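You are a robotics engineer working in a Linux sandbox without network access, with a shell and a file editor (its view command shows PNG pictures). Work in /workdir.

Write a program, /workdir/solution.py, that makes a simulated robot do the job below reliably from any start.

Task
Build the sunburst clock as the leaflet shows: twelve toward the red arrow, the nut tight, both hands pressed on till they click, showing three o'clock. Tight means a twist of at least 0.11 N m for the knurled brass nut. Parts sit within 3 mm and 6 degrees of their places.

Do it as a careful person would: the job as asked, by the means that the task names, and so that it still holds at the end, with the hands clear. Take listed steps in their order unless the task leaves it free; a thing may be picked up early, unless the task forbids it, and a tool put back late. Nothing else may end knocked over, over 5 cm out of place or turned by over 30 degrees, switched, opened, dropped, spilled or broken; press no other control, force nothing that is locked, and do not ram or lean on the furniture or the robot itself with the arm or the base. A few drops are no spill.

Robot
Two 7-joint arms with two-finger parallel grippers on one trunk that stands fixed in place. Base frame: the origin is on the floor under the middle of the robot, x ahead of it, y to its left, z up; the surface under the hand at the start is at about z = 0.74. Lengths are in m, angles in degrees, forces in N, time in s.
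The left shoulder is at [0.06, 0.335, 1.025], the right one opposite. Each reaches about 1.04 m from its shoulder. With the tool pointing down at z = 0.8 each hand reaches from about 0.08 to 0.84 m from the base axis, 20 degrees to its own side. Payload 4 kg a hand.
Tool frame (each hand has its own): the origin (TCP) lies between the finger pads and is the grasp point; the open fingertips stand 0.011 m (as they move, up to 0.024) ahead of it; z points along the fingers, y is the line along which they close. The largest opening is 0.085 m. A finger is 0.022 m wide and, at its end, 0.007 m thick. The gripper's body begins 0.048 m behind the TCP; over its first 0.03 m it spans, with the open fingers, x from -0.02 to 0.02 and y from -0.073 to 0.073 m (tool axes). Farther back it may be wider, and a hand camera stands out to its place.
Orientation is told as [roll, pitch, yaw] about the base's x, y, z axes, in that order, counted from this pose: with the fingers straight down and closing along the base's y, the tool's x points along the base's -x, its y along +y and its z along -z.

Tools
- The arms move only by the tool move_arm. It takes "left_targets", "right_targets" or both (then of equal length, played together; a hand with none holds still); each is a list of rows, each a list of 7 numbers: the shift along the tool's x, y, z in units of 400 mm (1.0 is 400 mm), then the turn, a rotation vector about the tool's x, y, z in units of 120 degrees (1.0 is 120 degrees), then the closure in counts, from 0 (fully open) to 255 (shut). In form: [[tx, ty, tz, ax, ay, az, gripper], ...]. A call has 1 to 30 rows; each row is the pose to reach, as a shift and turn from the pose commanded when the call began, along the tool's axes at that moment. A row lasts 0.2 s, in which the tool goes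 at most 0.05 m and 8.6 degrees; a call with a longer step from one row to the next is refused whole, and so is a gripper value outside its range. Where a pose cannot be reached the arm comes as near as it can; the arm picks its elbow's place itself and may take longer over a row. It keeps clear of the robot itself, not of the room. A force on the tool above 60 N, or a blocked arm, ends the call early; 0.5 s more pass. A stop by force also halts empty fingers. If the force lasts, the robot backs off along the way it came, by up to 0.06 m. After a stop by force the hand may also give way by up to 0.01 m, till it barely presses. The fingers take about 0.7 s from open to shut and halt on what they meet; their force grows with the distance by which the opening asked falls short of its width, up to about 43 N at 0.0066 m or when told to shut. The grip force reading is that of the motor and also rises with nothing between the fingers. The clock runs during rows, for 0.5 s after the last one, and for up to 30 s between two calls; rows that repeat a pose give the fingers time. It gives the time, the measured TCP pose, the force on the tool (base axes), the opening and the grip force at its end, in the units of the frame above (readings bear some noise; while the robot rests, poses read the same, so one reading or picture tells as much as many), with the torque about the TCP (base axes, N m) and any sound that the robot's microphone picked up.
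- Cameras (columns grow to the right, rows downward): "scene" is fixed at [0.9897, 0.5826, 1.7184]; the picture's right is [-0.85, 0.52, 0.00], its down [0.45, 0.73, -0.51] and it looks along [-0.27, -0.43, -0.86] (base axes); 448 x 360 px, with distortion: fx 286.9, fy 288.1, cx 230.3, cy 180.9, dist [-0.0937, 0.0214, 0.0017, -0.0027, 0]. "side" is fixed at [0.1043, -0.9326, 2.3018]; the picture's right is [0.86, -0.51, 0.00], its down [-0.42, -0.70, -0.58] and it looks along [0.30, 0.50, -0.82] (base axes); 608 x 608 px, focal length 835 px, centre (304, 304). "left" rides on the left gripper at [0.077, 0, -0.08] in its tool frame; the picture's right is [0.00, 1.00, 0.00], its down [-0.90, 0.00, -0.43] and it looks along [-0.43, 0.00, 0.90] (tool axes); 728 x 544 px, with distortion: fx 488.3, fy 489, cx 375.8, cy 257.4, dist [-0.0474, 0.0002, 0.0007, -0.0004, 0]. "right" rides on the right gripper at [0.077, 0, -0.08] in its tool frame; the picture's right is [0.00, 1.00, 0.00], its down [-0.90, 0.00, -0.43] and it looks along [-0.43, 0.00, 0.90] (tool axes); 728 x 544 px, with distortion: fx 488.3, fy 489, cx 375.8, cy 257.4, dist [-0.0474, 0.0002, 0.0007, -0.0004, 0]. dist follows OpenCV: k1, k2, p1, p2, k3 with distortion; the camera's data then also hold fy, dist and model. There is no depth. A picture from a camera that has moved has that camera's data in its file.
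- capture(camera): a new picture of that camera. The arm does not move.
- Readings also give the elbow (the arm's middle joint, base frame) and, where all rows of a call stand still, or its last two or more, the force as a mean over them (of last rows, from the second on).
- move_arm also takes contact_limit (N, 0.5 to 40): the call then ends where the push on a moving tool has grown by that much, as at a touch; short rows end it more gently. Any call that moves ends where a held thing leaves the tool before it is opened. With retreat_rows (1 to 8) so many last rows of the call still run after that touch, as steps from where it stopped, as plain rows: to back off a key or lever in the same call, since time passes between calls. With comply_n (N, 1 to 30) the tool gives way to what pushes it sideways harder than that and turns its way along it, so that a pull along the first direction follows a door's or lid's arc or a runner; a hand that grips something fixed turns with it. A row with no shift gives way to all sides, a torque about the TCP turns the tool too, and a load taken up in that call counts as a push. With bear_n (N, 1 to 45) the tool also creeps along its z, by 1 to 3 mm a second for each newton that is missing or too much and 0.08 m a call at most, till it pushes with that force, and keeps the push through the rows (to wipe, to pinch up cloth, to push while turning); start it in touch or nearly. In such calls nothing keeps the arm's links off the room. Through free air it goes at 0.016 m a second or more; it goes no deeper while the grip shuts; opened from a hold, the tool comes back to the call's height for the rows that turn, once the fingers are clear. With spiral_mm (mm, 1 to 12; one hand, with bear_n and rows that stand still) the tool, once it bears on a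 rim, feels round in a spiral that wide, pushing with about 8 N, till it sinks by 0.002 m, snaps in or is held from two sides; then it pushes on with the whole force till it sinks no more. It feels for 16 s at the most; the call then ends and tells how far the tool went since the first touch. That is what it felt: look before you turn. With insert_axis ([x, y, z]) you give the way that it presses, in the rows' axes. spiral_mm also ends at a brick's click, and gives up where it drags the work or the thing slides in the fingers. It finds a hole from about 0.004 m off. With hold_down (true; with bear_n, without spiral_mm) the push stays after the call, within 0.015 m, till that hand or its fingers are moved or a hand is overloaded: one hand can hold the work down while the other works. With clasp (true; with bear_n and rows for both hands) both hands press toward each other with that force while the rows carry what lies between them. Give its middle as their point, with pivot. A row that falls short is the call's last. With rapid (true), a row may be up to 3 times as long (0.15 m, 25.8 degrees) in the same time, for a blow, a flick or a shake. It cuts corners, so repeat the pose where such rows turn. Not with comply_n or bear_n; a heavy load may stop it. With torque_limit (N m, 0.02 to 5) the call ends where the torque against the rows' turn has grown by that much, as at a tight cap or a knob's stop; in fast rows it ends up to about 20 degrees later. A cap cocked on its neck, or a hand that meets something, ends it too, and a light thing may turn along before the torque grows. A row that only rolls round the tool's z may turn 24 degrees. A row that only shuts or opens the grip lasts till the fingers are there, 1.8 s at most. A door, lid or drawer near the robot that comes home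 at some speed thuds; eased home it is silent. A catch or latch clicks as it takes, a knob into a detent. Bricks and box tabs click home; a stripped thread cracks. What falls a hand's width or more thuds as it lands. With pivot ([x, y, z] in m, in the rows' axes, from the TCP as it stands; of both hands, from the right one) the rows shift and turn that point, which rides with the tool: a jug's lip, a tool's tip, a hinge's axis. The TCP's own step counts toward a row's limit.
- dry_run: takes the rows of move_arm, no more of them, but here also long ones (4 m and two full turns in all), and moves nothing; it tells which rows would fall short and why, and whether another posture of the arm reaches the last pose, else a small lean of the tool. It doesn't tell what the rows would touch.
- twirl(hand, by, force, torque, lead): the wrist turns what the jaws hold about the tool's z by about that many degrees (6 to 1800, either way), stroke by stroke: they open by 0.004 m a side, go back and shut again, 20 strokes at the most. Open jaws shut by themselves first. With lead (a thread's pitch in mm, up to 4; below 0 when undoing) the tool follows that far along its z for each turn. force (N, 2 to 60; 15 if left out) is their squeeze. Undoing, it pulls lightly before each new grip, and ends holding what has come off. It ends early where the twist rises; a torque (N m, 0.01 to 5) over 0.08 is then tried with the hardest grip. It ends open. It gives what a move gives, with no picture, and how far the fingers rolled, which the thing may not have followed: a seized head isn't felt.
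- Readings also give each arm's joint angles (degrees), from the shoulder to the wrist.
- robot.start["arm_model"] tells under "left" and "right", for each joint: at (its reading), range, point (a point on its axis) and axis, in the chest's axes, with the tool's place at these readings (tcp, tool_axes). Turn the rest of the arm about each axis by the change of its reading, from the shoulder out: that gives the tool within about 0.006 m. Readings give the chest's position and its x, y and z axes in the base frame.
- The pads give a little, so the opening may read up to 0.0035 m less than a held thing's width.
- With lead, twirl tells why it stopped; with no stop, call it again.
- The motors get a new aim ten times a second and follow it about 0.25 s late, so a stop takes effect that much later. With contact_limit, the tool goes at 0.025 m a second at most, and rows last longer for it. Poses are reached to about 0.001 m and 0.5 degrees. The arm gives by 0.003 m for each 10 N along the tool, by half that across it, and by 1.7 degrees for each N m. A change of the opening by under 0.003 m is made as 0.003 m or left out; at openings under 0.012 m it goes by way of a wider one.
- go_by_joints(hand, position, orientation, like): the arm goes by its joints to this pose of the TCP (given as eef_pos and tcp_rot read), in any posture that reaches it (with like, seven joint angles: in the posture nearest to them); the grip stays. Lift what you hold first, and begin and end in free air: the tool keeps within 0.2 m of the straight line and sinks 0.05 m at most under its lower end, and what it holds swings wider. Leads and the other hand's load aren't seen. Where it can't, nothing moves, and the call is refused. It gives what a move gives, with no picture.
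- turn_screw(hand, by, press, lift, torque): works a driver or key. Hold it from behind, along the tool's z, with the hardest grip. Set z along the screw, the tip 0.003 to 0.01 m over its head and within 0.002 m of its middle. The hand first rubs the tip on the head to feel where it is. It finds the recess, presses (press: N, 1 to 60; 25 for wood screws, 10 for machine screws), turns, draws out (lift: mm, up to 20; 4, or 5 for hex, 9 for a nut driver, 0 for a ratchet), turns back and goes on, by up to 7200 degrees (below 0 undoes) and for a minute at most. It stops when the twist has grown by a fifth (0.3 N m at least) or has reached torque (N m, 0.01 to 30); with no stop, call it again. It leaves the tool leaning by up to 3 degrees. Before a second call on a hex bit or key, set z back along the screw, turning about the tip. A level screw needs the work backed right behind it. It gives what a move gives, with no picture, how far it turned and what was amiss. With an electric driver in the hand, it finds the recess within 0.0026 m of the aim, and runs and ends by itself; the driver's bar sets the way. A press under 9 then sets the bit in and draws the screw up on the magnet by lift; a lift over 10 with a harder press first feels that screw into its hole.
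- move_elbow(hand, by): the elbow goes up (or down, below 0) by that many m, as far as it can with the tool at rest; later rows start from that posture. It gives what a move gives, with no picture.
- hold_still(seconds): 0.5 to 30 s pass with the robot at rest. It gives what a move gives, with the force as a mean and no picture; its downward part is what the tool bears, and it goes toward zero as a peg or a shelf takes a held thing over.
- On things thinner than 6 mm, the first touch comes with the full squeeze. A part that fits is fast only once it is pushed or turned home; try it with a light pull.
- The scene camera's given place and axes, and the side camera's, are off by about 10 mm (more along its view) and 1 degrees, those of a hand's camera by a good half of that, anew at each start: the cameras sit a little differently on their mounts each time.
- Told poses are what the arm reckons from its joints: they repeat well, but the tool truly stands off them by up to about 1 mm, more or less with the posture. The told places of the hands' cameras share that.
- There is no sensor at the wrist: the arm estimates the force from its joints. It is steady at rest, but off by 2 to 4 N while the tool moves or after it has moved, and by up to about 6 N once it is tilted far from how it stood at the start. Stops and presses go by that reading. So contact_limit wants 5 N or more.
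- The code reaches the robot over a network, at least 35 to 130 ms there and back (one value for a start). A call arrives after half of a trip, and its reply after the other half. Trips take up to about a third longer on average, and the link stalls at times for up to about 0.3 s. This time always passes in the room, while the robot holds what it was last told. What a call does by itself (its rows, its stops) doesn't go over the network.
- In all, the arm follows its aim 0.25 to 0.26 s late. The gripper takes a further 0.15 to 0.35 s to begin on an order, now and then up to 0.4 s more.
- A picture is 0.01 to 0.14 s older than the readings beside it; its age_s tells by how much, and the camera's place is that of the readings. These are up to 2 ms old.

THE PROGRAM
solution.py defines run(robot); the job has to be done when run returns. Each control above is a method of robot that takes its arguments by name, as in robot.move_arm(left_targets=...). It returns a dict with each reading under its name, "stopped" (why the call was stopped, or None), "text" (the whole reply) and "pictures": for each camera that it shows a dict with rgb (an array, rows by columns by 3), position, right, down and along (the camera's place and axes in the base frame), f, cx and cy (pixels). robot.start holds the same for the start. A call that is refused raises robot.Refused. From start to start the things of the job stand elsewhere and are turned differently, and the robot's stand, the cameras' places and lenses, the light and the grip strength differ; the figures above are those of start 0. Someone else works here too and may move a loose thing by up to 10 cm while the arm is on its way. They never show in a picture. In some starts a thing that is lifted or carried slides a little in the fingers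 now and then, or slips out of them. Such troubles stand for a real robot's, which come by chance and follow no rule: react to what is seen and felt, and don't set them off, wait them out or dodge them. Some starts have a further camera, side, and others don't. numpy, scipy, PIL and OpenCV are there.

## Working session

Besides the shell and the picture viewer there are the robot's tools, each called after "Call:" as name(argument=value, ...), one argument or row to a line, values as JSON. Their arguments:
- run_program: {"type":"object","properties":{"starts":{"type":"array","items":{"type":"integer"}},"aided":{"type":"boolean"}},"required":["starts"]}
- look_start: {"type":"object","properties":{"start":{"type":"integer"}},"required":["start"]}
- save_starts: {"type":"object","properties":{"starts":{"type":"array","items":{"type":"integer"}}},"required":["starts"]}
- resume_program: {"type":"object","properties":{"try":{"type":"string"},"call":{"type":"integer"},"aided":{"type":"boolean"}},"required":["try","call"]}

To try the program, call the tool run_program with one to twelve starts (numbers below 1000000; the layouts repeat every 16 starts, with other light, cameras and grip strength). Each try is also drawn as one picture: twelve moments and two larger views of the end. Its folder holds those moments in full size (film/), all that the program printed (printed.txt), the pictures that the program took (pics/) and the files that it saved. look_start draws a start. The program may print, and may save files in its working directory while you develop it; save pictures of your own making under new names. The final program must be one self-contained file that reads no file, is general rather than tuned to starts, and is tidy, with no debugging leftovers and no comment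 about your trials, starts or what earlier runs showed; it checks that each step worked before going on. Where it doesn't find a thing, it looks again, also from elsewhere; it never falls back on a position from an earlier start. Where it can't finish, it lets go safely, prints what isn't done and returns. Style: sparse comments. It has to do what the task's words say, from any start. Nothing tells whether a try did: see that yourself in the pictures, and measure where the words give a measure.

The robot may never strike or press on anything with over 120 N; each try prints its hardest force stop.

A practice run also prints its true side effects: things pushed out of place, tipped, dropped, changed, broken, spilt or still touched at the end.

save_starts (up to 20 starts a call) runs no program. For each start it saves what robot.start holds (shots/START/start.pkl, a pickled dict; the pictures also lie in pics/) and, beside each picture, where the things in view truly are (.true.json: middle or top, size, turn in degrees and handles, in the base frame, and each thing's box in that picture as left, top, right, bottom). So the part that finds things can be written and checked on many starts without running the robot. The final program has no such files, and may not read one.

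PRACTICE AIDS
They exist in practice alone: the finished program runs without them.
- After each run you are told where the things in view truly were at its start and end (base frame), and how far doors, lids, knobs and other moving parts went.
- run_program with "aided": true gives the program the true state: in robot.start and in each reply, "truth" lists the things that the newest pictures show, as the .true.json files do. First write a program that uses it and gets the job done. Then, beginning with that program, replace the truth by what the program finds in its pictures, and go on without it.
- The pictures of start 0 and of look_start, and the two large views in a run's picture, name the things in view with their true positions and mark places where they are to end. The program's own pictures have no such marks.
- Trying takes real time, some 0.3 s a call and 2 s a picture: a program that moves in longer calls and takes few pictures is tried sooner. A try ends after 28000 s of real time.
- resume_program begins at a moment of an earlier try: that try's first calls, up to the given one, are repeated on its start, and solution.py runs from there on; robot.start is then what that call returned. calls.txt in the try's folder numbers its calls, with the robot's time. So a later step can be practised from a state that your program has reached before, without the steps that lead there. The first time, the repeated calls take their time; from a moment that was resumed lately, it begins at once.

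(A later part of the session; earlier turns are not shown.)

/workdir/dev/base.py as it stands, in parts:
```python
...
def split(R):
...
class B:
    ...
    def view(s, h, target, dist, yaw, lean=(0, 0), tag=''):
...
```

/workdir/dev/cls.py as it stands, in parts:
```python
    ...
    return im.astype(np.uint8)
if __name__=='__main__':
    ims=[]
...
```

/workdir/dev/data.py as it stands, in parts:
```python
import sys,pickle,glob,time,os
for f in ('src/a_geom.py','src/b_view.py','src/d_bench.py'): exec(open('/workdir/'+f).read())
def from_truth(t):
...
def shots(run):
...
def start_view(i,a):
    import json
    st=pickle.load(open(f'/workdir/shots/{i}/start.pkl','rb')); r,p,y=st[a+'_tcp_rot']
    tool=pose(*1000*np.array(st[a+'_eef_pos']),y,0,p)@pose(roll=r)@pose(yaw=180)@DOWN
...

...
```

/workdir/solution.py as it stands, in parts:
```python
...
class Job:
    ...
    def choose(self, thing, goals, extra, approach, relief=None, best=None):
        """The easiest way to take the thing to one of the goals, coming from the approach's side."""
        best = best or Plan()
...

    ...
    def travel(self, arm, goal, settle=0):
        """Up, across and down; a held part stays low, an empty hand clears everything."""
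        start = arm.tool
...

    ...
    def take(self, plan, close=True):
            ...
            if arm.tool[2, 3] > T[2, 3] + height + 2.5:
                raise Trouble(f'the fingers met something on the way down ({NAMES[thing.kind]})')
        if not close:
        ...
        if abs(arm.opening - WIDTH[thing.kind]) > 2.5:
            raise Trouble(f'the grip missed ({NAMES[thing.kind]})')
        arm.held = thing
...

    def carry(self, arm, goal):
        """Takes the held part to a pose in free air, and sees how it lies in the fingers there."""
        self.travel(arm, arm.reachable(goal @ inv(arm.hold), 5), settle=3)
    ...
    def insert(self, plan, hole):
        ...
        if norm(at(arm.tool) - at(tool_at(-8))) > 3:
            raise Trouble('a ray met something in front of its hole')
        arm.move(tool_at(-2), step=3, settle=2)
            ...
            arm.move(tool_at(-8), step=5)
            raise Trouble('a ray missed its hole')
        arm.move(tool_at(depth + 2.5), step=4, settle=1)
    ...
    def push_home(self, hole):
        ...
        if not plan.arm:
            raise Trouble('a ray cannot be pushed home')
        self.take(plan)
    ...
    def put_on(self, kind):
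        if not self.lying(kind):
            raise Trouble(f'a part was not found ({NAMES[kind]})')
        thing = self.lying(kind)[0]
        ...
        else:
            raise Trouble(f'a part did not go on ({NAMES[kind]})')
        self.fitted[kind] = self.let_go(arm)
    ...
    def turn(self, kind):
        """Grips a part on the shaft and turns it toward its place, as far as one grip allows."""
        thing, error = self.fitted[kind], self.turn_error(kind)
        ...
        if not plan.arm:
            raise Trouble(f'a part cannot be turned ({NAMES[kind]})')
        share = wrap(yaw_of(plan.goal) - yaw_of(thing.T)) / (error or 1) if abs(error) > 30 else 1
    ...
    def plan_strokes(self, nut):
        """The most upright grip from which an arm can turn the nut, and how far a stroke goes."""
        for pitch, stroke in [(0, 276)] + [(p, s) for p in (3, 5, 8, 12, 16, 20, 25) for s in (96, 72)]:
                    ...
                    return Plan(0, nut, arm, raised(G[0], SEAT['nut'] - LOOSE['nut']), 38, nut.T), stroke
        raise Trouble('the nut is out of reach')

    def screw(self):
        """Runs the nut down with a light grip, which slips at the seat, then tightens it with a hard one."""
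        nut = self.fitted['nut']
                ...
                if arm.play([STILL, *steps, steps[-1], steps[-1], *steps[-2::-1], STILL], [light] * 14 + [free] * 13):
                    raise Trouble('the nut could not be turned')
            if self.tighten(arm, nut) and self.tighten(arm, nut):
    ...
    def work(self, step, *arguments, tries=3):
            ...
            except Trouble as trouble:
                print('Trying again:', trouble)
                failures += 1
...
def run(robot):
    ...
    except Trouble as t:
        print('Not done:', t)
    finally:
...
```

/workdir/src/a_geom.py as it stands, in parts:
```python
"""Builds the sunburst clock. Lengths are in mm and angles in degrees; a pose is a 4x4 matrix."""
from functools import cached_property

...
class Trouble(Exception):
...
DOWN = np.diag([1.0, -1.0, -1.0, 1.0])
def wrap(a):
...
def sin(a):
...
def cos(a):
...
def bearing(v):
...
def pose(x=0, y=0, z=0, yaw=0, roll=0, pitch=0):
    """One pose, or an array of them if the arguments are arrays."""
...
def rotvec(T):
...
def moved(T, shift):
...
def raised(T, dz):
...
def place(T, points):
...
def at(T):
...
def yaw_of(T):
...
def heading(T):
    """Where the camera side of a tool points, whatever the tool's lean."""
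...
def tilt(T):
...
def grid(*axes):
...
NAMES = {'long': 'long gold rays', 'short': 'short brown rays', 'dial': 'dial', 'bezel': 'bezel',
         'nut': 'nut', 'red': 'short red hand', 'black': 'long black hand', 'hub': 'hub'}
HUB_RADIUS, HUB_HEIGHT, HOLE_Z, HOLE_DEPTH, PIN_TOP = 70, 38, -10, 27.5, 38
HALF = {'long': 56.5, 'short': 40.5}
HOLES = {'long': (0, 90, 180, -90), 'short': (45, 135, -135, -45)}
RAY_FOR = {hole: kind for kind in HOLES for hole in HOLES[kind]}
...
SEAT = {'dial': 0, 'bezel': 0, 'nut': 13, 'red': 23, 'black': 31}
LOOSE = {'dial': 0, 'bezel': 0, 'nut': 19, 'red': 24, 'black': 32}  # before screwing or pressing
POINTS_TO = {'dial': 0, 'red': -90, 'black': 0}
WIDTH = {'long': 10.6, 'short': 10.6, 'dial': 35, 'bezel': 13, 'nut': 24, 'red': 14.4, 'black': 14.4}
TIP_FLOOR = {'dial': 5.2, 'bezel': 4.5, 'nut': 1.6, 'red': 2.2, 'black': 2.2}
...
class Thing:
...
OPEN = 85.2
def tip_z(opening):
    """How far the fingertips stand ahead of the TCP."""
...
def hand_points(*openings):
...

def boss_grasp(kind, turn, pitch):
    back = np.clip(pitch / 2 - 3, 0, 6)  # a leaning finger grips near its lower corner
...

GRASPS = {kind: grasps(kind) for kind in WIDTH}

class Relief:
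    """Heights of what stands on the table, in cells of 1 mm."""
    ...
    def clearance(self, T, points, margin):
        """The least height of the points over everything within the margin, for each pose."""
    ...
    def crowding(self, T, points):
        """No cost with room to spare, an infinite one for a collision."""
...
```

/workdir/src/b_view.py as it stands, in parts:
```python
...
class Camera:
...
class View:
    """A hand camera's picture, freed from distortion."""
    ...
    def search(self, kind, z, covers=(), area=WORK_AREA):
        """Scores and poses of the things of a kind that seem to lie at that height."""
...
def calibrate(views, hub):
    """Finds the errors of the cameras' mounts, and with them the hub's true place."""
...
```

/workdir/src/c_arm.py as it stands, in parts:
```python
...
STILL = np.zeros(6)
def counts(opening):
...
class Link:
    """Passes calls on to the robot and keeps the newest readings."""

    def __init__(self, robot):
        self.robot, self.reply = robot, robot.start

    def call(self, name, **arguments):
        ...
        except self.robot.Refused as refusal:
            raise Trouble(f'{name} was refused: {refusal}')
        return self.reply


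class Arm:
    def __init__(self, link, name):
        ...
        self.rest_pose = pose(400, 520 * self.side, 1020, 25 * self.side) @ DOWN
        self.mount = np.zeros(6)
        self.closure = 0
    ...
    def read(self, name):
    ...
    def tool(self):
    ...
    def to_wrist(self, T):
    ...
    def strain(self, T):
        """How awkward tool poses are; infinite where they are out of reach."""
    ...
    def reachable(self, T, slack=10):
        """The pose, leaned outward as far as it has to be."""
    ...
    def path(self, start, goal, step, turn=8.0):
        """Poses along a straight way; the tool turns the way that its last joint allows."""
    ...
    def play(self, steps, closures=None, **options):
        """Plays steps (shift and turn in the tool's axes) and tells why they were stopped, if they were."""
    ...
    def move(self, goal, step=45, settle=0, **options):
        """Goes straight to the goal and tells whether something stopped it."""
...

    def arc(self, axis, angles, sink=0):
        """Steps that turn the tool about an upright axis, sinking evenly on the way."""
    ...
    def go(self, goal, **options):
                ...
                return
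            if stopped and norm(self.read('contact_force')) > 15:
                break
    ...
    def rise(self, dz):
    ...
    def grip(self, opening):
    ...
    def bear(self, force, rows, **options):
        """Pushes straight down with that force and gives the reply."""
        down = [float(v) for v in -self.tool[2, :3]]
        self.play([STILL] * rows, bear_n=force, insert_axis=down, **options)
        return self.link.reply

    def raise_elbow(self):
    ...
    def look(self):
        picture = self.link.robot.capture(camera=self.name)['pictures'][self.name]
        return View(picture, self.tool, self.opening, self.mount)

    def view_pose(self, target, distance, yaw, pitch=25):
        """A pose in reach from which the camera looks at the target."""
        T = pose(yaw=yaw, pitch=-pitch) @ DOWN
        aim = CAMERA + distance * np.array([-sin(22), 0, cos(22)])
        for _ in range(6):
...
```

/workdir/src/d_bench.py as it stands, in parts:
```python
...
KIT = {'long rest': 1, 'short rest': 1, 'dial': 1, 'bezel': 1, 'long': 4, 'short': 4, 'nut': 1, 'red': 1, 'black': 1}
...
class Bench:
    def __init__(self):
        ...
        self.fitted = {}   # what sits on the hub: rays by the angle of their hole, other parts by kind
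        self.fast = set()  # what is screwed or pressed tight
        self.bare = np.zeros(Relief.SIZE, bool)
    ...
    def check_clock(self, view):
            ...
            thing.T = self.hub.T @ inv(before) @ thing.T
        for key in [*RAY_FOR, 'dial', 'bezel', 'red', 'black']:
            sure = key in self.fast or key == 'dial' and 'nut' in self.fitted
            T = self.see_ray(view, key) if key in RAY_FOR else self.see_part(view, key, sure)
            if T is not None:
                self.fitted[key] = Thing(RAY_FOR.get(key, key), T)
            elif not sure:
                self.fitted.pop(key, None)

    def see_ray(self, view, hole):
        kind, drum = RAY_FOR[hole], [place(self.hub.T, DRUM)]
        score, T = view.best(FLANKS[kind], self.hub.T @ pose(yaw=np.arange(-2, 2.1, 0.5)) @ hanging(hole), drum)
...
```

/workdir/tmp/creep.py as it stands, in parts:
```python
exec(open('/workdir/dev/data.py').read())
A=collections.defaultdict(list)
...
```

View /workdir/v/bare.png

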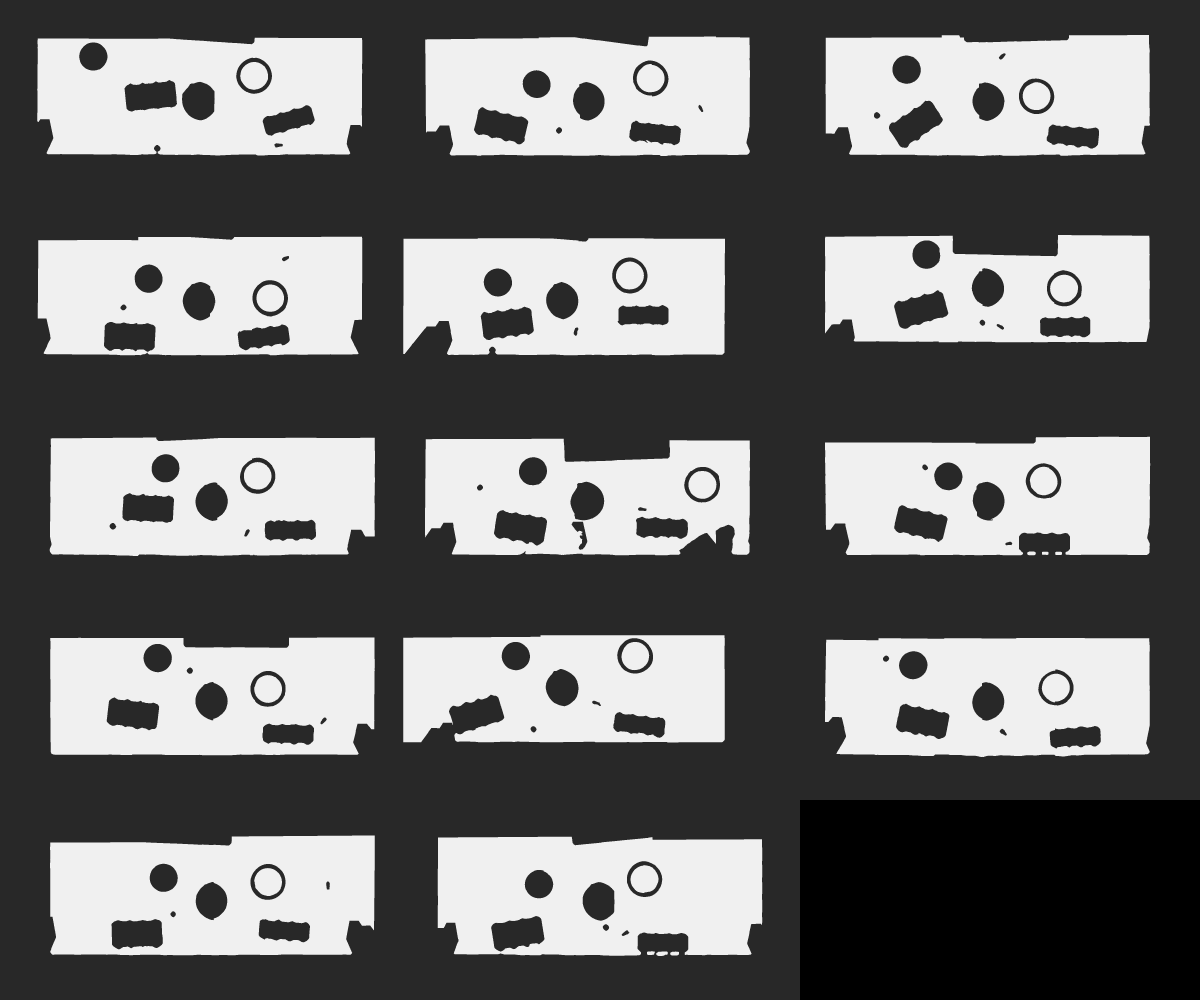

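```bash
cd /workdir; cp src/e_job.py dev/e_job_old.py; python3 - <<'EOF'
p='src/c_arm.py'; s=open(p).read()
s=s.replace("self.mount = np.zeros(6)","self.camera = Camera()")
s=s.replace("return View(picture, self.tool, self.opening, self.mount)","return View(picture, self.camera, self.tool, self.opening)")
s=s.replace("[-sin(22), 0, cos(22)]","[-sin(25), 0, cos(25)]")
old=s[s.index("    def arc("):s.index("    def go(")]
s=s.replace(old,'''    def arc(self, axis, by, n, sink=0):
        """So many steps that turn the tool about an upright axis, sinking evenly on the way."""
        start = self.tool
        angles, drops = np.linspace(0, (by, sink), n + 1)[1:].T
        if tilt(start) < 1:
            return [np.array([0, 0, drop, 0, 0, -a]) for a, drop in zip(angles, drops)]
        way = inv(start) @ pose(*axis[:2], -drops, angles) @ pose(*-axis[:2]) @ start
        return [np.r_[at(D), a * start[2, :3]] for a, D in zip(angles, way)]

''')
s=s.replace('''    """Passes calls on to the robot and keeps the newest readings."""

    def __init__(self, robot):
        self.robot, self.reply = robot, robot.start
''','''    """Passes calls on to the robot, keeps the newest readings and counts the clicks."""

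    def __init__(self, robot):
        self.robot, self.reply, self.clicks = robot, robot.start, 0
''')
s=s.replace('''            raise Trouble(f'{name} was refused: {refusal}')
        return self.reply
''','''            raise Trouble(f'{name} was refused: {refusal}')
        self.clicks += 'snap' in self.reply['text']
        return self.reply
''')
s=s.replace('''        """Pushes straight down with that force and gives the reply."""
        down = [float(v) for v in -self.tool[2, :3]]
        self.play([STILL] * rows, bear_n=force, insert_axis=down, **options)
        return self.link.reply
''','''        """Pushes straight down with that force."""
        down = [float(v) for v in -self.tool[2, :3]]
        self.play([STILL] * rows, bear_n=force, insert_axis=down, **options)
''')
open(p,'w').write(s)

p='src/a_geom.py'; s=open(p).read()
old=s[s.index("def boss_grasp"):s.index("GRASPS = {")]
s=s.replace(old,'''def fingers_at(z, turn, pitch, opening, back):
    """The pose of a leaning tool whose lowest corner is at that height, set back toward that corner."""
    return pose(0, 0, z + (11 - back) * sin(pitch), turn, 0, -pitch) @ DOWN @ pose(back, 0, -tip_z(opening))


def boss_grasp(kind, turn, pitch):
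    return fingers_at(TIP_FLOOR[kind], turn, pitch, WIDTH[kind], np.clip(pitch / 2 - 3, 0, 6))


def grasps(kind):
    """Tool poses in the part's frame from which it can be gripped, with a cost for each."""
    if kind in HALF:
        along = (4, 9, -3, 15) if kind == 'long' else (3, -1, 6, 9, 13)
        u, side, pitch, roll, past = grid(along, (0, 180), range(-10, 36, 5), range(-25, 26, 5), (6, 4))
        G = pose(u, 0, 0, side, roll, -pitch) @ DOWN @ pose(z=past - tip_z(WIDTH[kind]))
        return G, side / 30 + np.abs(u - 4) / 8 + (6 - past)
    turn, pitch = grid(range(0, 360, 10), (0, 2, 4, 6, 9, 12, 15, 18, 22, 26, 30, 35, 40))
    if kind != 'bezel':
        return boss_grasp(kind, turn, pitch), pitch / 8
    turn, pitch, side = [np.tile(a, 2) for a in (turn, pitch)] + [np.repeat((90, -90), len(turn))]
    steep = pitch > 22  # only good for fetching it nearer
    G = fingers_at(TIP_FLOOR[kind] - 2.5 * steep, side, pitch, WIDTH[kind], 5 * steep)
    return pose(yaw=turn) @ pose(63.2) @ G, pitch / 4 + 40 * steep


''')
open(p,'w').write(s)

p='src/d_bench.py'; s=open(p).read()
s=s.replace("self.fast = set()  # what is screwed or pressed tight","self.fast = set()  # what has been pushed, screwed or pressed home")
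old=s[s.index("        for key in [*RAY_FOR, 'dial'"):s.index("    def see_ray")]
s=s.replace(old,'''        for key in [*RAY_FOR, 'dial', 'bezel', 'red', 'black']:
            sure = key in SEAT and key in self.fast or key == 'dial' and 'nut' in self.fitted
            T = self.see_ray(view, key) if key in RAY_FOR else self.see_part(view, key, sure)
            if T is not None:
                self.fitted[key] = Thing(RAY_FOR.get(key, key), T)
            elif not sure:
                self.fitted.pop(key, None)
                self.fast.discard(key)

''')
open(p,'w').write(s)
EOF
cat > src/e_job.py <<'EOF'


# ---------------------------------------------------------------- handling

OVERVIEWS = (728, (420, 130), 480, 0), (610, (470, 260, 50), 380, -25), (830, (470, 260, 50), 400, 25)  # x, ys, distance, yaw
HUB_VIEWS = (300, 0, 25), (185, -140, 0), (260, -70, 10), (185, 0, 25), (260, 70, 10), (185, 140, 0)   # distance, turn, pitch


class Moved(Exception):
    """A part lies elsewhere than was planned for."""


class Plan:
    def __init__(self, cost=np.inf, thing=None, arm=None, grasp=None, opening=None, goal=None):
        self.cost, self.thing, self.arm, self.grasp, self.opening, self.goal = cost, thing, arm, grasp, opening, goal


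class Worker(Bench):
    """Looks at things, takes them up and sets them down."""

    def __init__(self, robot):
        super().__init__()
        self.link = Link(robot)
        self.arms = [Arm(self.link, 'left'), Arm(self.link, 'right')]
        self.seen_by = None

    def use(self, arm):
        for other in self.arms:
            if other is not arm and not other.parked:
                self.travel(other, other.rest_pose)
                other.raise_elbow()
                other.parked = True

    def travel(self, arm, goal, settle=0):
        """Up, across and down; a held part stays low, an empty hand clears everything."""
        start = arm.tool
        points = hand_points(arm.opening)
        level = self.table + 125
        if arm.held:
            points = np.vstack([points, place(arm.hold, arm.held.points())])
            level = min(start[2, 3], goal[2, 3])
        relief = self.relief(arm.held)
        for _ in range(30):
            up, over = [arm.reachable(raised(T, level - T[2, 3])) if T[2, 3] < level else T for T in (start, goal)]
            if relief.clearance(np.array([up, *arm.path(up, over, 8)]), points, 10).min() > 7:
                break
            level += 6
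        if up is not start:
            arm.go(up, step=25)
        if over is not goal:
            arm.go(over)
        arm.go(goal, settle=settle)

    def look_at(self, arm, target, distance, yaw, pitch=25):
        self.use(arm)
        self.travel(arm, arm.view_pose(target, distance, yaw, pitch), settle=3)
        arm.grip(OPEN)
        return arm.look()

    def tour(self, stops):
        """The views from those of the stops that can be reached."""
        views = []
        for stop in stops:
            with suppress(Trouble):
                views.append(self.look_at(*stop))
        return views

    def overview(self, x, ys, distance, yaw):
        return self.tour((arm, (x, y * arm.side, self.table), distance, yaw * arm.side) for arm in self.arms for y in ys)

    def prepare(self):
        """Finds the hub, sets the cameras right by it, and finds the parts."""
        views = []
        for places in OVERVIEWS:
            views += self.overview(*places)
            hubs = [found for view in views for found in view.search('hub', self.table + HUB_HEIGHT)]
            if hubs:
                break
        else:
            raise Trouble('the hub was not found')
        self.hub = Thing('hub', max(hubs, key=lambda found: found[0])[1])
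        middle = at(self.hub.T)
        close = self.tour((arm, middle, distance, bearing(middle - arm.shoulder) + turn, pitch)
                          for arm in self.arms[::-1] for distance, turn, pitch in HUB_VIEWS)
        if len(close) < 9:
            raise Trouble('the hub could not be seen from enough sides')
        self.hub.T = calibrate(close, self.hub.T)
        self.table = self.hub.T[2, 3] - HUB_HEIGHT
        self.survey(views)

    def survey(self, views=()):
        for k, places in enumerate(OVERVIEWS):
            if k or not views:
                views = [*views, *self.overview(*places)]
            self.take_stock(views)
            if not any(map(self.lacking, KIT)):
                break

    def inspect(self, arm=None):
        arm = arm or self.seen_by or self.arms[0]
        self.seen_by = None
        self.check_clock(self.look_at(arm, at(self.hub.T), 330, bearing(at(self.hub.T) - arm.shoulder)))
        self.seen_by = arm

    def choose(self, thing, goals, extra, approach, relief=None, best=None):
        """The easiest way to take the thing to one of the goals, coming from the approach's side."""
        best = best or Plan()
        relief = relief or self.relief(thing)
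        G, base = GRASPS[thing.kind]
        width = WIDTH[thing.kind]
        picks, puts = thing.T @ G, goals[:, None] @ G
        holding = hand_points(width, width + 9)
        for arm in self.arms:
            cost = base + arm.strain(raised(picks, 20)) + extra[:, None]
            cost = cost + np.maximum(arm.strain(puts), arm.strain(moved(puts, approach)))
            used = cost.min(0) < best.cost
            room = np.zeros((2, len(G)))
            for k, (gap, fine) in enumerate(((18, 0), (9, 2))):
                room[k, used] = fine + relief.crowding(picks[used], hand_points(width, width + gap))
            cost += room.min(0)
            order = np.argsort(cost, None)
            for first in range(0, len(order), 150):
                i, j = np.unravel_index(order[first:first + 150], cost.shape)
                if not cost[i[0], j[0]] < best.cost:
                    break
                total = cost[i, j] + np.maximum(*[relief.crowding(moved(puts[i, j], share * np.array(approach)), holding)
                                                  for share in (0, 0.8)])
                k = total.argmin()
                if total[k] < best.cost:
                    best = Plan(total[k], thing, arm, G[j[k]], width + (18, 9)[room[:, j[k]].argmin()], goals[i[k]])
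        return best

    def free_places(self, thing):
        """Poses for a thing on the bare table outside the sunburst, with a cost for far or cramped ones."""
        free = np.uint8(self.bare & (self.relief(thing).z < self.table + 0.5))
        cv2.circle(free, [int(v) for v in (at(self.hub.T)[:2] - Relief.CORNER)[::-1]], 165, 0, -1)
        room = cv2.distanceTransform(free, cv2.DIST_L2, 5)[::15, ::15]
        middle = thing.points().mean(0)
        size = norm((thing.points() - middle)[:, :2], axis=1).max()
        spots = np.argwhere(room > size + 8) * 15 + Relief.CORNER
        if not len(spots):
            raise Trouble('there is no room to set a part down')
        shifts = spots - place(thing.T, middle[None])[0, :2]
        remote = np.min([norm(spots - arm.shoulder[:2], axis=1) for arm in self.arms], 0)
        cost = norm(shifts, axis=1) / 20 + np.maximum(size + 40 - room[room > size + 8], 0) / 3 + np.maximum(remote - 700, 0) / 8
        order = np.argsort(cost)[:120:2]
        poses = pose(*shifts[order].T) @ thing.T
        poses[:, 2, 3] = self.table + 6.7 * (thing.kind in HALF)
        return poses, cost[order]

    def reach_for(self, plan):
        """Brings the open fingers round a part; a loose one gets a last look first."""
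        thing, arm = plan.thing, plan.arm
        self.use(arm)
        arm.raise_elbow()
        planned = thing.T @ plan.grasp
        self.travel(arm, arm.reachable(raised(planned, 75)), settle=3)
        if thing in self.loose:
            arm.grip(max(plan.opening, 50))
            if not (self.find_again(arm.look(), thing, 25)
                    or self.find_again(self.look_at(arm, at(thing.T), 280, heading(planned)), thing, 115)):
                raise Trouble(f'a part is not where it was ({NAMES[thing.kind]})')
        T = thing.T @ plan.grasp
        if norm(at(T) - at(planned)) > 6 or abs(wrap(heading(T) - heading(planned))) > 12:
            raise Moved()
        arm.grip(plan.opening)
        self.lower(arm, T)
        return T

    def lower(self, arm, T):
        if norm((at(arm.tool) - at(T))[:2]) > 10:
            self.travel(arm, arm.reachable(raised(T, 75)))
        arm.go(arm.reachable(raised(T, 28), 5))
        for height in (8, 0):
            arm.move(raised(T, height), step=5, contact_limit=8)
            if arm.tool[2, 3] > T[2, 3] + height + 2.5:
                raise Trouble('the fingers met something on the way down')

    def take(self, plan):
        thing, arm = plan.thing, plan.arm
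        T = self.reach_for(plan)
        arm.grip(0)
        if abs(arm.opening - WIDTH[thing.kind]) > 2.5:
            raise Trouble(f'the grip missed ({NAMES[thing.kind]})')
        arm.held = thing
        arm.hold = moved(inv(plan.grasp), at(inv(arm.tool) @ T) * (1, 0, 1))
        if thing in self.loose:
            self.loose.remove(thing)

    def carry(self, arm, goal):
        """Takes the held part to a pose in free air, and sees how it lies in the fingers there."""
        self.travel(arm, arm.reachable(goal @ inv(arm.hold), 5), settle=3)
        if arm.held.kind != 'bezel':  # the ring centres itself between the pads
            hold = self.find_held(arm.look(), arm.held.kind, arm.hold)
            if hold is None:
                raise Trouble(f'a part slid in the fingers ({NAMES[arm.held.kind]})')
            arm.hold = hold

    def let_go(self, arm):
        thing, arm.held = arm.held, None
        thing.T = arm.tool @ arm.hold
        arm.grip(WIDTH[thing.kind] + 9)
        arm.rise(30)
        return thing

    def put_aside(self, thing):
        plan = self.choose(thing, *self.free_places(thing), (0, 0, 15))
        if not plan.arm:
            raise Trouble(f'a part is out of reach ({NAMES[thing.kind]})')
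        self.take(plan)
        self.carry(plan.arm, raised(plan.goal, 12))
        plan.arm.move(raised(plan.goal, -1.5) @ inv(plan.arm.hold), step=4, contact_limit=6)
        self.loose.append(self.let_go(plan.arm))

    def put_away(self, arm):
        """Lays the held part on a free place, however it may hang in the fingers."""
        thing = arm.held
        poses, cost = self.free_places(thing)
        T = arm.reachable(poses[np.argmin(cost + arm.strain(poses @ inv(arm.hold)))] @ inv(arm.hold))
        slant = np.array([0, 0, 60]) + 50 * thing.T[:3, 0] * (thing.kind in HALF)  # so that a drooping cap needn't slide
        arm.rise(max(self.table + 140 - arm.tool[2, 3], 5))
        arm.go(arm.reachable(moved(T, slant + (0, 0, self.table + 80 - T[2, 3]))))
        arm.go(arm.reachable(moved(T, slant)))
        for _ in range(2):
            arm.move(T, step=5, contact_limit=7)
        self.let_go(arm)

    def free_hands(self):
        for arm in self.arms:
            if arm.held and arm.held not in self.fitted.values():
                with suppress(Trouble):
                    self.put_away(arm)
            if arm.held or arm.tool[2, 3] < self.table + 90:
                arm.held = None
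                arm.grip(min(arm.opening + 9, OPEN))
                arm.rise(45)


# ---------------------------------------------------------------- the job

TORQUE = 0.17  # N m; the margin over 0.11 covers the error of the arm's reading
PIN_GAP = 7.5  # between the fingertips that press a hand


class Job(Worker):
    """Each step does one piece of work per call, and tells when nothing is left for it to do."""

    def make_room(self):
        rays = [Thing(kind, self.home(hole)) for hole, kind in RAY_FOR.items() if hole not in self.fitted]
        for thing in self.loose:
            if thing.kind in SEAT and rays:
                outline = place(thing.T, thing.points()) * (1, 1, 0)
                under = Relief(rays, 0).clearance(np.eye(4), outline, 14) < 0
                if under or self.plan_part(thing).cost < 30 < self.plan_part(thing, rays).cost:
                    self.put_aside(thing)
                    return False
        return True

    def add_rays(self, kind):
        for hole in HOLES[kind]:
            if hole in self.fitted and (hole not in self.fast or self.misfit(hole)[0, 3] > 3):
                self.push_home(hole)
                return False
        plans = {hole: self.plan_ray(kind, hole) for hole in HOLES[kind] if hole not in self.fitted}
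        possible = [hole for hole in plans if plans[hole].arm]
        if possible:
            hole = max(possible, key=lambda hole: plans[hole].cost)
            self.insert(plans[hole], hole)
        elif plans and not self.lying(kind):
            raise Trouble(f'a part was not found ({NAMES[kind]})')
        elif plans and self.make_room():
            self.put_aside(min(self.lying(kind), key=lambda ray: norm(at(ray.T) - at(self.hub.T))))
        return not plans

    def plan_ray(self, kind, hole):
        home = self.home(hole)
        roll, short = grid(range(-45, 46, 5), (0, 6, 11))
        out = home[:3, 0] * (HOLE_DEPTH + 8)
        best = Plan()
        for ray in sorted(self.lying(kind), key=lambda t: norm(at(t.T) - at(home))):
            way = np.array([home, moved(home, out)])
            if self.relief(ray, self.hub).clearance(way, ray.points(), 2).min() > 0.5:
                # Rays that the sunburst will stand over go first.
                delay = min(norm(place(ray.T, ray.points()) - at(self.hub.T), axis=1).min(), 230) / 12
                best = self.choose(ray, home @ pose(short, roll=roll), delay + np.minimum(short, 1) * 5 + short / 2, out, best=best)
        return best

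    def insert(self, plan, hole):
        arm = plan.arm
        in_hole = inv(self.home(hole)) @ plan.goal
        if self.seen_by is not arm:
            self.inspect(arm)
        self.take(plan)
        goal = self.home(hole) @ in_hole
        depth = HOLE_DEPTH - in_hole[0, 3]

        def tool_at(deep):
            return goal @ pose(depth - deep) @ inv(arm.hold)

        self.carry(arm, raised(goal @ pose(depth + 8), 14))
        arm.move(tool_at(-8), step=5, contact_limit=8)
        if norm(at(arm.tool) - at(tool_at(-8))) > 3:
            raise Trouble('a ray met something in front of its hole')
        arm.move(tool_at(-2), step=3, settle=2)
        free = arm.read('contact_force')
        arm.move(tool_at(7), step=3, settle=2)
        if (arm.read('contact_force') - free) @ goal[:3, 0] > 3.5:
            arm.move(tool_at(-8), step=5)
            raise Trouble('a ray missed its hole')
        self.fitted[hole] = arm.held
        arm.move(tool_at(depth + 3), step=4, settle=1)
        if depth > HOLE_DEPTH - 1:
            self.fast.add(hole)
        self.let_go(arm)
        self.inspect(arm)
        self.expect(hole)

    def expect(self, key):
        if key not in self.fitted:
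            raise Trouble(f'a part did not stay in its place ({NAMES[RAY_FOR.get(key, key)]})')

    def push_home(self, hole):
        out = max(self.misfit(hole)[0, 3], 0)
        inward = -self.home(hole)[:3, 0]
        ray = Thing(RAY_FOR[hole], self.home(hole) @ pose(out))
        plan = self.choose(ray, self.home(hole)[None], np.zeros(1), (0, 0, 0), self.relief(self.fitted[hole]))
        if not plan.arm:
            raise Trouble('a ray cannot be pushed home')
        self.fitted[hole] = ray
        self.take(plan)
        plan.arm.move(moved(plan.arm.tool, (out + 4) * inward), step=3, settle=1)
        self.fast.add(hole)
        self.let_go(plan.arm)
        self.inspect(plan.arm)

    def plan_part(self, thing, more=()):
        turns = np.arange(-180, 180, 15)
        extra = np.minimum(np.abs(turns), 1) * 2 + np.abs(turns) / 90 if thing.kind in POINTS_TO else 0 * turns
        relief = self.relief(thing, more=more)
        above = 20 if thing.kind == 'bezel' else PIN_TOP + 4 - LOOSE[thing.kind]
        return self.choose(thing, self.home(thing.kind) @ pose(yaw=turns), extra, (0, 0, above), relief)

    def put_on(self, kind):
        if not self.lying(kind):
            raise Trouble(f'a part was not found ({NAMES[kind]})')
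        thing = self.lying(kind)[0]
        plan = self.plan_part(thing)
        if plan.cost > 40:
            self.put_aside(thing)
            return
        arm = plan.arm
        turn = inv(self.home(kind)) @ plan.goal
        if self.seen_by is not arm:
            self.inspect(arm)
        self.take(plan)
        self.seat(arm, self.home(kind) @ turn)

    def seat(self, arm, goal):
        kind = arm.held.kind
        above = 12 if kind == 'bezel' else PIN_TOP + 3 - LOOSE[kind]
        self.carry(arm, raised(goal, above + 8))
        T = goal @ inv(arm.hold)
        arm.move(raised(T, above), step=5)
        for _ in range(4):
            arm.move(raised(T, -1.5), step=4, contact_limit=5)
            if arm.tool[2, 3] < T[2, 3] + 2:
                break
            arm.bear(9, 3, spiral_mm=4)
            T = moved(T, (at(arm.tool) - at(T)) * (1, 1, 0))
        else:
            raise Trouble(f'a part did not go on ({NAMES[kind]})')
        self.fitted[kind] = arm.held
        self.let_go(arm)
        self.inspect(arm)
        self.expect(kind)

    def turn(self, kind):
        """Grips a part on the shaft and turns it toward its place, as far as one grip allows."""
        thing, error = self.fitted[kind], -yaw_of(self.misfit(kind))
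        shares = np.array([1, 1 / 2, 1 / 3, 1 / 4] if abs(error) > 30 else [1])
        thing.T = self.home(kind) @ pose(yaw=-error)
        plan = self.choose(thing, thing.T @ pose(yaw=error * shares), 3 / shares, (0, 0, 0))
        if not plan.arm:
            raise Trouble(f'a part cannot be turned ({NAMES[kind]})')
        arm = plan.arm
        self.take(plan)
        twist = wrap(heading(arm.tool) - bearing(arm.to_wrist(arm.tool)))
        by = wrap(twist + yaw_of(plan.goal) - yaw_of(thing.T)) - twist
        parts = int(abs(by) / 200) + 1
        for _ in range(parts):
            steps = arm.arc(at(thing.T), by / parts, int(abs(by) / parts / 8) + 1)
            arm.play(steps + steps[-1:])
        self.let_go(arm)
        self.inspect(arm)

    def add_dial(self):
        if 'dial' not in self.fitted:
            self.put_on('dial')
        elif abs(yaw_of(self.misfit('dial'))) > 2 and 'nut' not in self.fitted:
            self.turn('dial')
        else:
            return True

    def add_bezel(self):
        if 'bezel' not in self.fitted:
            self.put_on('bezel')
        elif norm(at(self.misfit('bezel'))) > 2.5:
            bezel = self.fitted['bezel']
            plan = self.plan_part(bezel)
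            if not plan.arm:
                raise Trouble('the bezel cannot be set right')
            self.take(plan)
            del self.fitted['bezel']
            self.seat(plan.arm, plan.goal)
        else:
            return True

    def add_nut(self):
        if 'nut' not in self.fitted:
            self.put_on('nut')
        elif 'nut' not in self.fast:
            self.screw()
        else:
            return True

    def plan_strokes(self, nut):
        """The most upright grip from which an arm can turn the nut, and how far a stroke goes."""
        for pitch, stroke in [(0, 276)] + [(p, s) for p in (3, 5, 8, 12, 16, 20, 25) for s in (96, 72)]:
            for arm in sorted(self.arms, key=lambda arm: norm(at(nut.T) - arm.shoulder)):
                turns = bearing(at(nut.T) - arm.shoulder) - yaw_of(nut.T) + np.array([0.5, 0, -0.5]) * stroke
                G = raised(boss_grasp('nut', turns, pitch), SEAT['nut'] - LOOSE['nut'])
                if np.isfinite(arm.strain(nut.T @ G)).all():
                    return Plan(0, nut, arm, G[0], 38, nut.T), stroke
        raise Trouble('the nut is out of reach')

    def screw(self):
        """Runs the nut down with a light grip, which slips at the seat, then tightens it with a hard one."""
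        nut = self.fitted['nut'] = Thing('nut', self.home('nut'))
        plan, stroke = self.plan_strokes(nut)
        arm = plan.arm
        if self.seen_by is not arm:
            self.inspect(arm)
        self.reach_for(plan)
        arm.grip(0)
        if abs(arm.opening - WIDTH['nut']) > 2.5:
            del self.fitted['nut']
            raise Trouble('the nut is not on the shaft')
        light, free = counts(WIDTH['nut'] - 4), counts(WIDTH['nut'] + 9)
        for turns in (6.3, 1.5, 1.5, 1.5):
            for _ in range(int(np.ceil(turns * 360 / stroke))):
                steps = arm.arc(at(nut.T), -stroke, 12, stroke / 360)
                if arm.play([STILL, *steps, steps[-1], steps[-1], *steps[-2::-1], STILL], [light] * 14 + [free] * 13):
                    raise Trouble('the nut could not be turned')
            if self.tighten(arm, nut) and self.tighten(arm, nut):
                self.fast.add('nut')
                nut.T = self.home('nut')
                break
        arm.rise(30)
        self.inspect(arm)

    def tighten(self, arm, nut):
        start = arm.tool
        arm.grip(0)
        stopped = arm.play(arm.arc(at(nut.T), -60, 20), torque_limit=TORQUE)
        arm.grip(WIDTH['nut'] + 9)
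        arm.go(start)
        return bool(stopped)

    def add_hand(self, kind):
        if kind not in self.fitted:
            self.put_on(kind)
        elif abs(yaw_of(self.misfit(kind))) > (4 if kind in self.fast else 2):
            self.turn(kind)
        elif kind not in self.fast:
            self.press(kind)
        else:
            return True

    def press(self, kind):
        """Presses a hand home with the fingertips, one on each side of the pin."""
        turn, pitch = grid(range(0, 360, 15), (0, 3, 6, 9, 12, 16, 20, 25))
        G = fingers_at(8, turn, pitch, PIN_GAP, 9 * (pitch > 0))
        costs = np.array([arm.strain(self.home(kind) @ G) + pitch / 2 + 2 * (arm is not self.seen_by) for arm in self.arms])
        if np.isinf(costs.min()):
            raise Trouble('the shaft is out of reach')
        i, j = np.unravel_index(costs.argmin(), costs.shape)
        arm, clicks = self.arms[i], self.link.clicks
        if self.seen_by is not arm:
            self.inspect(arm)
        T = self.home(kind) @ G[j]
        self.travel(arm, arm.reachable(raised(T, 40)))
        arm.grip(PIN_GAP)
        self.lower(arm, raised(T, 2))
        for force in (26, 38):
            arm.bear(force, 10)
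            if self.link.clicks > clicks:
                self.fast.add(kind)
                break
        arm.move(raised(arm.tool, 8), step=3)
        arm.rise(25)
        self.inspect(arm)
        if kind not in self.fast:
            raise Trouble(f'a hand did not click ({NAMES[kind]})')

    def work(self, step, *arguments):
        failures, upset = 0, False
        for _ in range(20):
            try:
                if upset:
                    self.free_hands()
                    self.inspect()
                    self.survey()
                    upset = False
                if step(*arguments):
                    return
            except Moved:
                pass
            except Trouble as trouble:
                failures, upset = failures + 1, True
                if failures > 4:
                    raise
                print('Trying again:', trouble)
        raise Trouble('a step made no headway')

    def build(self):
        self.prepare()
        steps = [(self.make_room,), (self.add_rays, 'long'), (self.add_rays, 'short'), (self.add_dial,), (self.add_bezel,),
                 (self.add_nut,), (self.add_hand, 'red'), (self.add_hand, 'black')]
        for step in steps * 2:  # the second round mends what the first has disturbed
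            self.work(*step)

    def undone(self):
        faults = []
        for key in [*RAY_FOR, *SEAT]:
            name = NAMES[RAY_FOR.get(key, key)]
            if key not in self.fitted:
                faults.append(f'{name}: not in place')
            elif key not in self.fast and key not in ('dial', 'bezel'):
                faults.append(f'{name}: not home')
            elif key in POINTS_TO and abs(yaw_of(self.misfit(key))) > 6:
                faults.append(f'{name}: turned wrong')
        return list(dict.fromkeys(faults))


def run(robot):
    job = Job(robot)
    try:
        job.build()
    except Trouble as trouble:
        print('Stopped:', trouble)
    with suppress(Trouble):
        job.free_hands()
    with suppress(Trouble):
        job.use(None)
    faults = job.undone()
    print('Not done: ' + '; '.join(faults) if faults else 'The clock is built.')
EOF
sed -i 's/^from functools import cached_property/from contextlib import suppress\nfrom functools import cached_property/' src/a_geom.py
cat > dev/log.py <<'EOF'


import pickle, traceback, builtins


class Log:
    def __init__(self):
        self.lines, self.shots, self.job, self.stack = [], [], None, []

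    def now(self):
        return self.job.link.reply['time_s']

    def attach(self, robot):
        log = self
        init = Worker.__init__
        def made(job, robot):
            init(job, robot); log.job = job
        Worker.__init__ = made
        vinit = View.__init__
        def seen(v, picture, camera, tool, opening):
            vinit(v, picture, camera, tool, opening)
            j = log.job; arm = [a for a in j.arms if a.camera is camera][0]
            pic = dict(picture); pic['rgb'] = cv2.imencode('.png', np.asarray(pic['rgb']))[1]
            log.shots.append(dict(tag=log.stack[-1] if log.stack else '', arm=arm.name, pic=pic, tool=tool, opening=opening, truth=None, time=log.now(),
                                  held=arm.held and (arm.held.kind, arm.hold.copy()), world=log.world(), error=camera.error.copy(), tint=camera.tint))
            log.lines.append('      shot %d %s' % (len(log.shots) - 1, log.shots[-1]['tag']))
        View.__init__ = seen
        call = Link.call
        log.calls = 0
        def called(link, name, **a):
            r = call(link, name, **a)
            extra = [l for l in r['text'].split('\n') if 'heard' in l or 'spiral' in l or 'first touch' in l]
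            if r['stopped'] or extra: log.lines.append('      %.0f %s %s' % (log.now(), str(r['stopped'])[:110], extra))
            return r
        Link.call = called
        go = Arm.go
        def went(arm, goal, **o):
            try: go(arm, goal, **o)
            except Trouble as t:
                miss = inv(arm.tool) @ goal
                print('! go', arm.name, at(goal).round(), round(heading(goal)), round(tilt(goal)), 'miss', at(miss).round(1), rotvec(miss).round(1), arm.read('joint angles').round())
                log.lines.append(arm.link.reply['text'][-500:])
                raise
        Arm.go = went
        for name in ('overview', 'prepare', 'inspect', 'reach_for', 'carry', 'insert', 'seat', 'turn', 'screw', 'push_home', 'put_aside', 'put_away', 'press', 'tighten', 'take_stock', 'find_again'):
            self.trace(name)

    def world(self):
        j = self.job
        return j.hub and dict(hub=j.hub.T.copy(), loose=[(t.kind, t.T) for t in j.loose], fitted={k: (t.kind, t.T) for k, t in j.fitted.items()}, fast=set(j.fast), table=j.table)

    def trace(self, name):
        f = getattr(Job, name); log = self
        def g(job, *a, **k):
            p = a[0] if a else None
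            if name == 'reach_for':
                T = p.thing.T @ p.grasp
                print('%4.0f take %s %s c%.0f %s %.0f/%.0f' % (log.now(), p.thing.kind, p.arm.name[0], p.cost, at(p.thing.T).round().astype(int), tilt(T), tilt(p.goal @ p.grasp)))
            elif name in ('insert', 'turn', 'screw', 'push_home', 'put_aside', 'put_away', 'press'):
                print('%4.0f' % log.now(), name, *[x for x in a if isinstance(x, (str, int))])
            if name == 'carry': hold = p.hold
            if name == 'find_again': before = a[1].T
            if name == 'tighten': h0 = heading(p.tool); grip = Arm.grip; marks = []; p.grip = lambda o: (marks.append((round(float(wrap(heading(p.tool) - h0))), float(p.read('grasp_force')))), grip(p, o))
            log.stack.append(name)
            try: r = f(job, *a, **k)
            finally: log.stack.pop()
            if name == 'carry': print('     held', (at(p.hold) - at(hold)).round(1), round(float(tilt(inv(hold) @ p.hold)), 1))
            if name == 'tighten': del p.grip; print('     tighten', marks[-1], r)
            if name == 'find_again': print('     again', r, (at(a[1].T) - at(before)).round(1), round(float(wrap(yaw_of(a[1].T) - yaw_of(before))), 1))
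            if name == 'prepare': print('     cams', *[x.camera.error.round(1) for x in job.arms], 'hub', at(job.hub.T).round(1))
            if name == 'take_stock': print('     stock', *['%s%s' % (t.kind, at(t.T).round().astype(int)) for t in job.loose], 'lacking', [k for k in KIT if job.lacking(k)])
            if name == 'inspect':
                print('     hub', at(job.hub.T)[:2].round(1), '%.1f' % yaw_of(job.hub.T),
                      *['%s:%.1f' % (key, job.misfit(key)[0, 3] if key in RAY_FOR else norm(at(job.misfit(key))[:2]) if key in ('bezel', 'nut') else yaw_of(job.misfit(key))) for key in job.fitted])
            return r
        setattr(Job, name, g)

    def dump(self):
        open('log.txt', 'w').write('\n'.join(self.lines) + '\n')
        pickle.dump(self.shots, open('shots.pkl', 'wb'))


LOG = Log()


def print(*a):
    line = ' '.join(str(x) for x in a)
    LOG.lines.append(line)
    if line.startswith(('Trying', 'Not done', 'Stopped', 'The clock', '!')): builtins.print(round(LOG.now()), line)


_run = run


def run(robot):
    LOG.attach(robot)
    try:
        (globals().get('experiment') or _run)(robot)
    except Exception:
        print('! crash', traceback.format_exc()[-900:])
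    finally:
        LOG.dump()
EOF
cat > dev/build.sh <<'EOF'
#!/bin/sh
cd /workdir
SRC="src/a_geom.py src/b_view.py src/c_arm.py src/d_bench.py src/e_job.py"
case "$1" in
 final) cat $SRC > solution.py;;
 log) cat $SRC dev/log.py > solution.py;;
 *) cat $SRC dev/log.py "$1" > solution.py;;
esac
python3 -m py_compile solution.py && wc -l solution.py
EOF
dev/build.sh log; python3 -m pyflakes solution.py 2>/dev/null | head
cat > dev/plantest.py <<'EOF'
import sys,pickle,json,glob,time
exec(open('/workdir/dev/data.py').read())
for f in ('src/c_arm.py','src/e_job.py'): exec(open('/workdir/'+f).read())
class Fake:
    def __init__(s,i): s.start=pickle.load(open(f'/workdir/shots/{i}/start.pkl','rb'))
def layout(i):
    things=[]
    for f in glob.glob(f'/workdir/shots/{i}/pics/*.true.json'):
        t=json.load(open(f)); t=t if isinstance(t,list) else t['things']
        for x in map(from_truth,t):
            if x and not any(o.kind==x.kind and norm(at(o.T)-at(x.T))<5 for o in things): things.append(x)
    return things
def desc(p): return '%s%.0f(%.0f/%.0f)'%(p.arm.name[0],p.cost,tilt(p.thing.T@p.grasp),tilt(p.goal@p.grasp)) if p.arm else 'NONE'
class Dry(Job):
    def put_aside(job,t):
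        p=job.choose(t,*job.free_places(t),(0,0,15))
        if not p.arm: raise Trouble('aside '+t.kind)
        job.out.append('aside %s %.0f '%(t.kind,norm(at(p.goal)-at(t.T)))+desc(p)); t.T=p.goal
    def insert(job,p,h):
        job.out.append('%d:'%h+desc(p)+('s' if (inv(job.home(h))@p.goal)[0,3]>1 else '')+('b' if (p.grasp[0,0]<0) else '')+('n' if p.opening<22 else ''))
        job.loose.remove(p.thing); job.fitted[h]=Thing(p.thing.kind,job.hub.T@hanging(h)); job.fast.add(h)
    def inspect(job,arm=None): pass
    def take(job,p): job.p=p; job.loose.remove(p.thing)
    def seat(job,arm,goal):
        p=job.p; kind=p.thing.kind
        job.out.append(kind+':'+desc(p)+('%+.0f'%wrap(yaw_of(p.goal)-yaw_of(job.home(kind))) if kind in POINTS_TO else ''))
        job.fast.add(kind); job.fitted[kind]=Thing(kind,job.home(kind))
    def prepare(job): pass
    def work(job,step,*a):
        for _ in range(20):
            if step(*a): return
        raise Trouble('loop')
def dry(i):
    job=Dry(Fake(i)); th=layout(i); job.out=[]
    hubs=[t for t in th if t.kind=='hub']
    job.hub=hubs[0] if hubs else Thing('hub',pose(*{11:(745,150),14:(695,50)}[i],778))
    job.loose=[t for t in th if t.kind!='hub']
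    job.bare[(175 if job.hub.T[0,3]<720 else 225):620, 250:1350] = True
    return job
if __name__=='__main__':
  for i in map(int,sys.argv[1:]):
    job=dry(i); t0=time.time()
    try: job.build()
    except Trouble as t: job.out.append('TROUBLE '+str(t))
    print(i,at(job.hub.T)[:2],' '.join(job.out),'%.0fs'%(time.time()-t0),flush=True)
EOF
(python3 dev/plantest.py 0 1 2 3 4 5 6 7 > tmp/p1.txt 2>&1 &  python3 dev/plantest.py 8 9 10 11 12 13 14 15 > tmp/p2.txt 2>&1; wait); cat tmp/p1.txt tmp/p2.txt
```

```text
1483 solution.py
0 [695.   0.] aside black 137 r14(0/0) 0:l14(20/25) 180:l15(0/0) -90:l19(5/16) 90:l19(0/0) 45:l35(18/11)s -135:r31(0/20) -45:r29(0/20) 135:r29(5/0) dial:l7(18/18)+0 bezel:r0(0/0) nut:l1(4/4) red:r4(4/4)+0 black:r4(4/4)+0 20s
1 [695.  50.] 0:l23(20/21) 180:l21(0/0) -90:l20(5/11) 90:l19(0/0) 45:l27(0/20) -135:l30(10/0) -45:r31(0/15)s 135:r30(0/5)s dial:l0(0/0)+0 bezel:r0(0/0) nut:l0(0/0) red:r5(9/9)+0 black:r5(9/9)+0 18s
2 [695.  50.] aside bezel 54 r10(0/0) 0:l22(20/21) 180:l21(0/0) -90:l20(5/11) 90:l19(0/0) 45:l32(7/7)s -135:r31(0/20) -45:r29(5/20) 135:r29(0/5) dial:l2(9/9)+0 bezel:r0(0/0) nut:l0(0/0) red:r16(30/30)+0 black:r7(9/9)-45 16s
3 [695.   0.] aside black 269 r13(0/0) 0:l23(20/25) 180:l21(0/0) -90:l21(5/16) 90:l19(0/0) 45:l28(5/11)s -135:l30(7/5) -45:r31(5/11)s 135:r32(0/0)s dial:l1(4/4)+0 bezel:r0(0/0) nut:l1(4/4) red:r8(15/15)+0 black:r4(4/4)+0 18s
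4 [695. 150.] 180:l14(5/7) 0:l19(15/15) 90:l19(0/0) -90:l19(0/0) -45:r26(0/20) -135:l30(7/5) 45:l31(14/11)s 135:r31(0/15)s dial:l0(0/0)+0 bezel:r5(12/12) nut:l0(0/0) red:l3(0/0)+0 black:r11(18/18)+45 15s
5 [745.  50.] aside nut 124 l8(0/0) aside black 351 r18(0/0) 0:l24(25/29) -90:l21(10/18) 180:l21(0/0) 90:l19(0/0) -45:r33(5/21)s 45:l33(11/16)s -135:r32(5/11)s 135:r31(0/10)s dial:l10(18/18)-75 bezel:r3(9/9) nut:l2(9/9) red:l6(9/9)+0 black:r7(15/15)+0 16s
6 [695. -50.] 0:r19(20/21) -90:l22(10/22) 180:l21(0/0) 90:l19(0/0) 45:l35(21/16) -135:r27(0/5) -45:r29(0/20) 135:r29(0/0) dial:l7(15/15)-105 bezel:r0(0/0) nut:l2(9/9) red:r3(0/0)+0 black:r3(0/0)+0 16s
7 [695.  50.] 0:l19(20/21) 180:l21(0/0) -90:l20(5/11) 90:l19(0/0) 45:l29(10/20) -135:l31(11/5) 135:r29(0/20) -45:r29(0/20) dial:l2(9/9)+0 bezel:r0(0/0) nut:l0(0/0) red:r5(9/9)+0 black:r10(12/12)+120 16s
8 [695.  50.] aside red 92 r8(0/0) 0:l18(20/21) 180:l20(0/0) -90:l20(5/11) 90:l19(0/0) 45:l30(5/10)s -135:r30(11/21) 135:r29(0/20) -45:r31(0/15)s dial:l5(12/12)+0 bezel:r0(0/0) nut:l1(4/4) red:r6(9/9)+0 black:r6(9/9)+0 19s
9 [695.  50.] aside dial 195 l14(6/6) 0:l19(20/21) 180:l20(0/0) -90:l20(5/11) 90:l19(0/0) -45:r28(0/15)s 45:l29(5/20) -135:l30(0/0)s 135:r29(0/20) dial:l1(2/2)+0 bezel:r0(0/0) nut:l3(12/12) red:l3(0/0)+0 black:r5(9/9)+0 19s
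10 [695. -50.] aside bezel 48 r2(0/0) 0:r23(21/21) -90:l22(10/22) 180:l21(0/0) 90:l19(0/0) 45:l29(20/15) -135:r31(0/20) -45:r29(0/20) 135:r29(0/0) dial:l10(22/22)-45 bezel:r0(0/0) nut:l6(18/18) red:r3(0/0)+0 black:r3(0/0)+0 15s
11 [745. 150.] 0:l26(25/25) 180:l22(0/10) -90:l20(0/10) 90:l19(0/0) -45:l34(10/22) 135:l31(5/0)s 45:l31(7/16)s -135:l33(16/5)s dial:l7(18/18)+0 bezel:r10(18/18) nut:l0(2/2) red:l3(2/2)+0 black:r13(22/22)+0 15s
12 [695.  50.] aside black 165 r16(0/0) 0:l18(20/21) 180:l20(0/0) -90:l20(5/11) 90:l19(0/0) 45:l30(10/20) -135:r31(0/20) -45:r31(0/15)s 135:r30(0/5)s dial:l4(12/12)+0 bezel:r0(0/0) nut:l6(18/18) red:l3(0/0)+0 black:l3(0/0)+0 18s
13 [695.  50.] 0:l18(15/21) 180:l19(0/0) -90:l20(5/11) 90:l19(0/0) 45:l21(0/20) 135:r24(0/20) -135:l28(5/0) -45:r29(0/20) dial:l3(6/6)+0 bezel:r0(0/0) nut:l0(0/0) red:r6(9/9)+0 black:r6(9/9)+0 14s
14 [695.  50.] aside dial 170 l10(9/9) TROUBLE aside nut 1s
15 [695.   0.] aside bezel 102 r5(0/0) aside nut 168 l9(0/0) 0:l24(20/25) 180:l21(0/0) -90:l21(5/16) 90:l19(0/0) 45:l31(5/11)s -135:l30(7/5)s -45:r29(0/20) 135:r30(0/0)s dial:l1(4/4)+0 bezel:r0(0/0) nut:l1(4/4) red:l4(4/4)+0 black:r4(4/4)+0 18s
```

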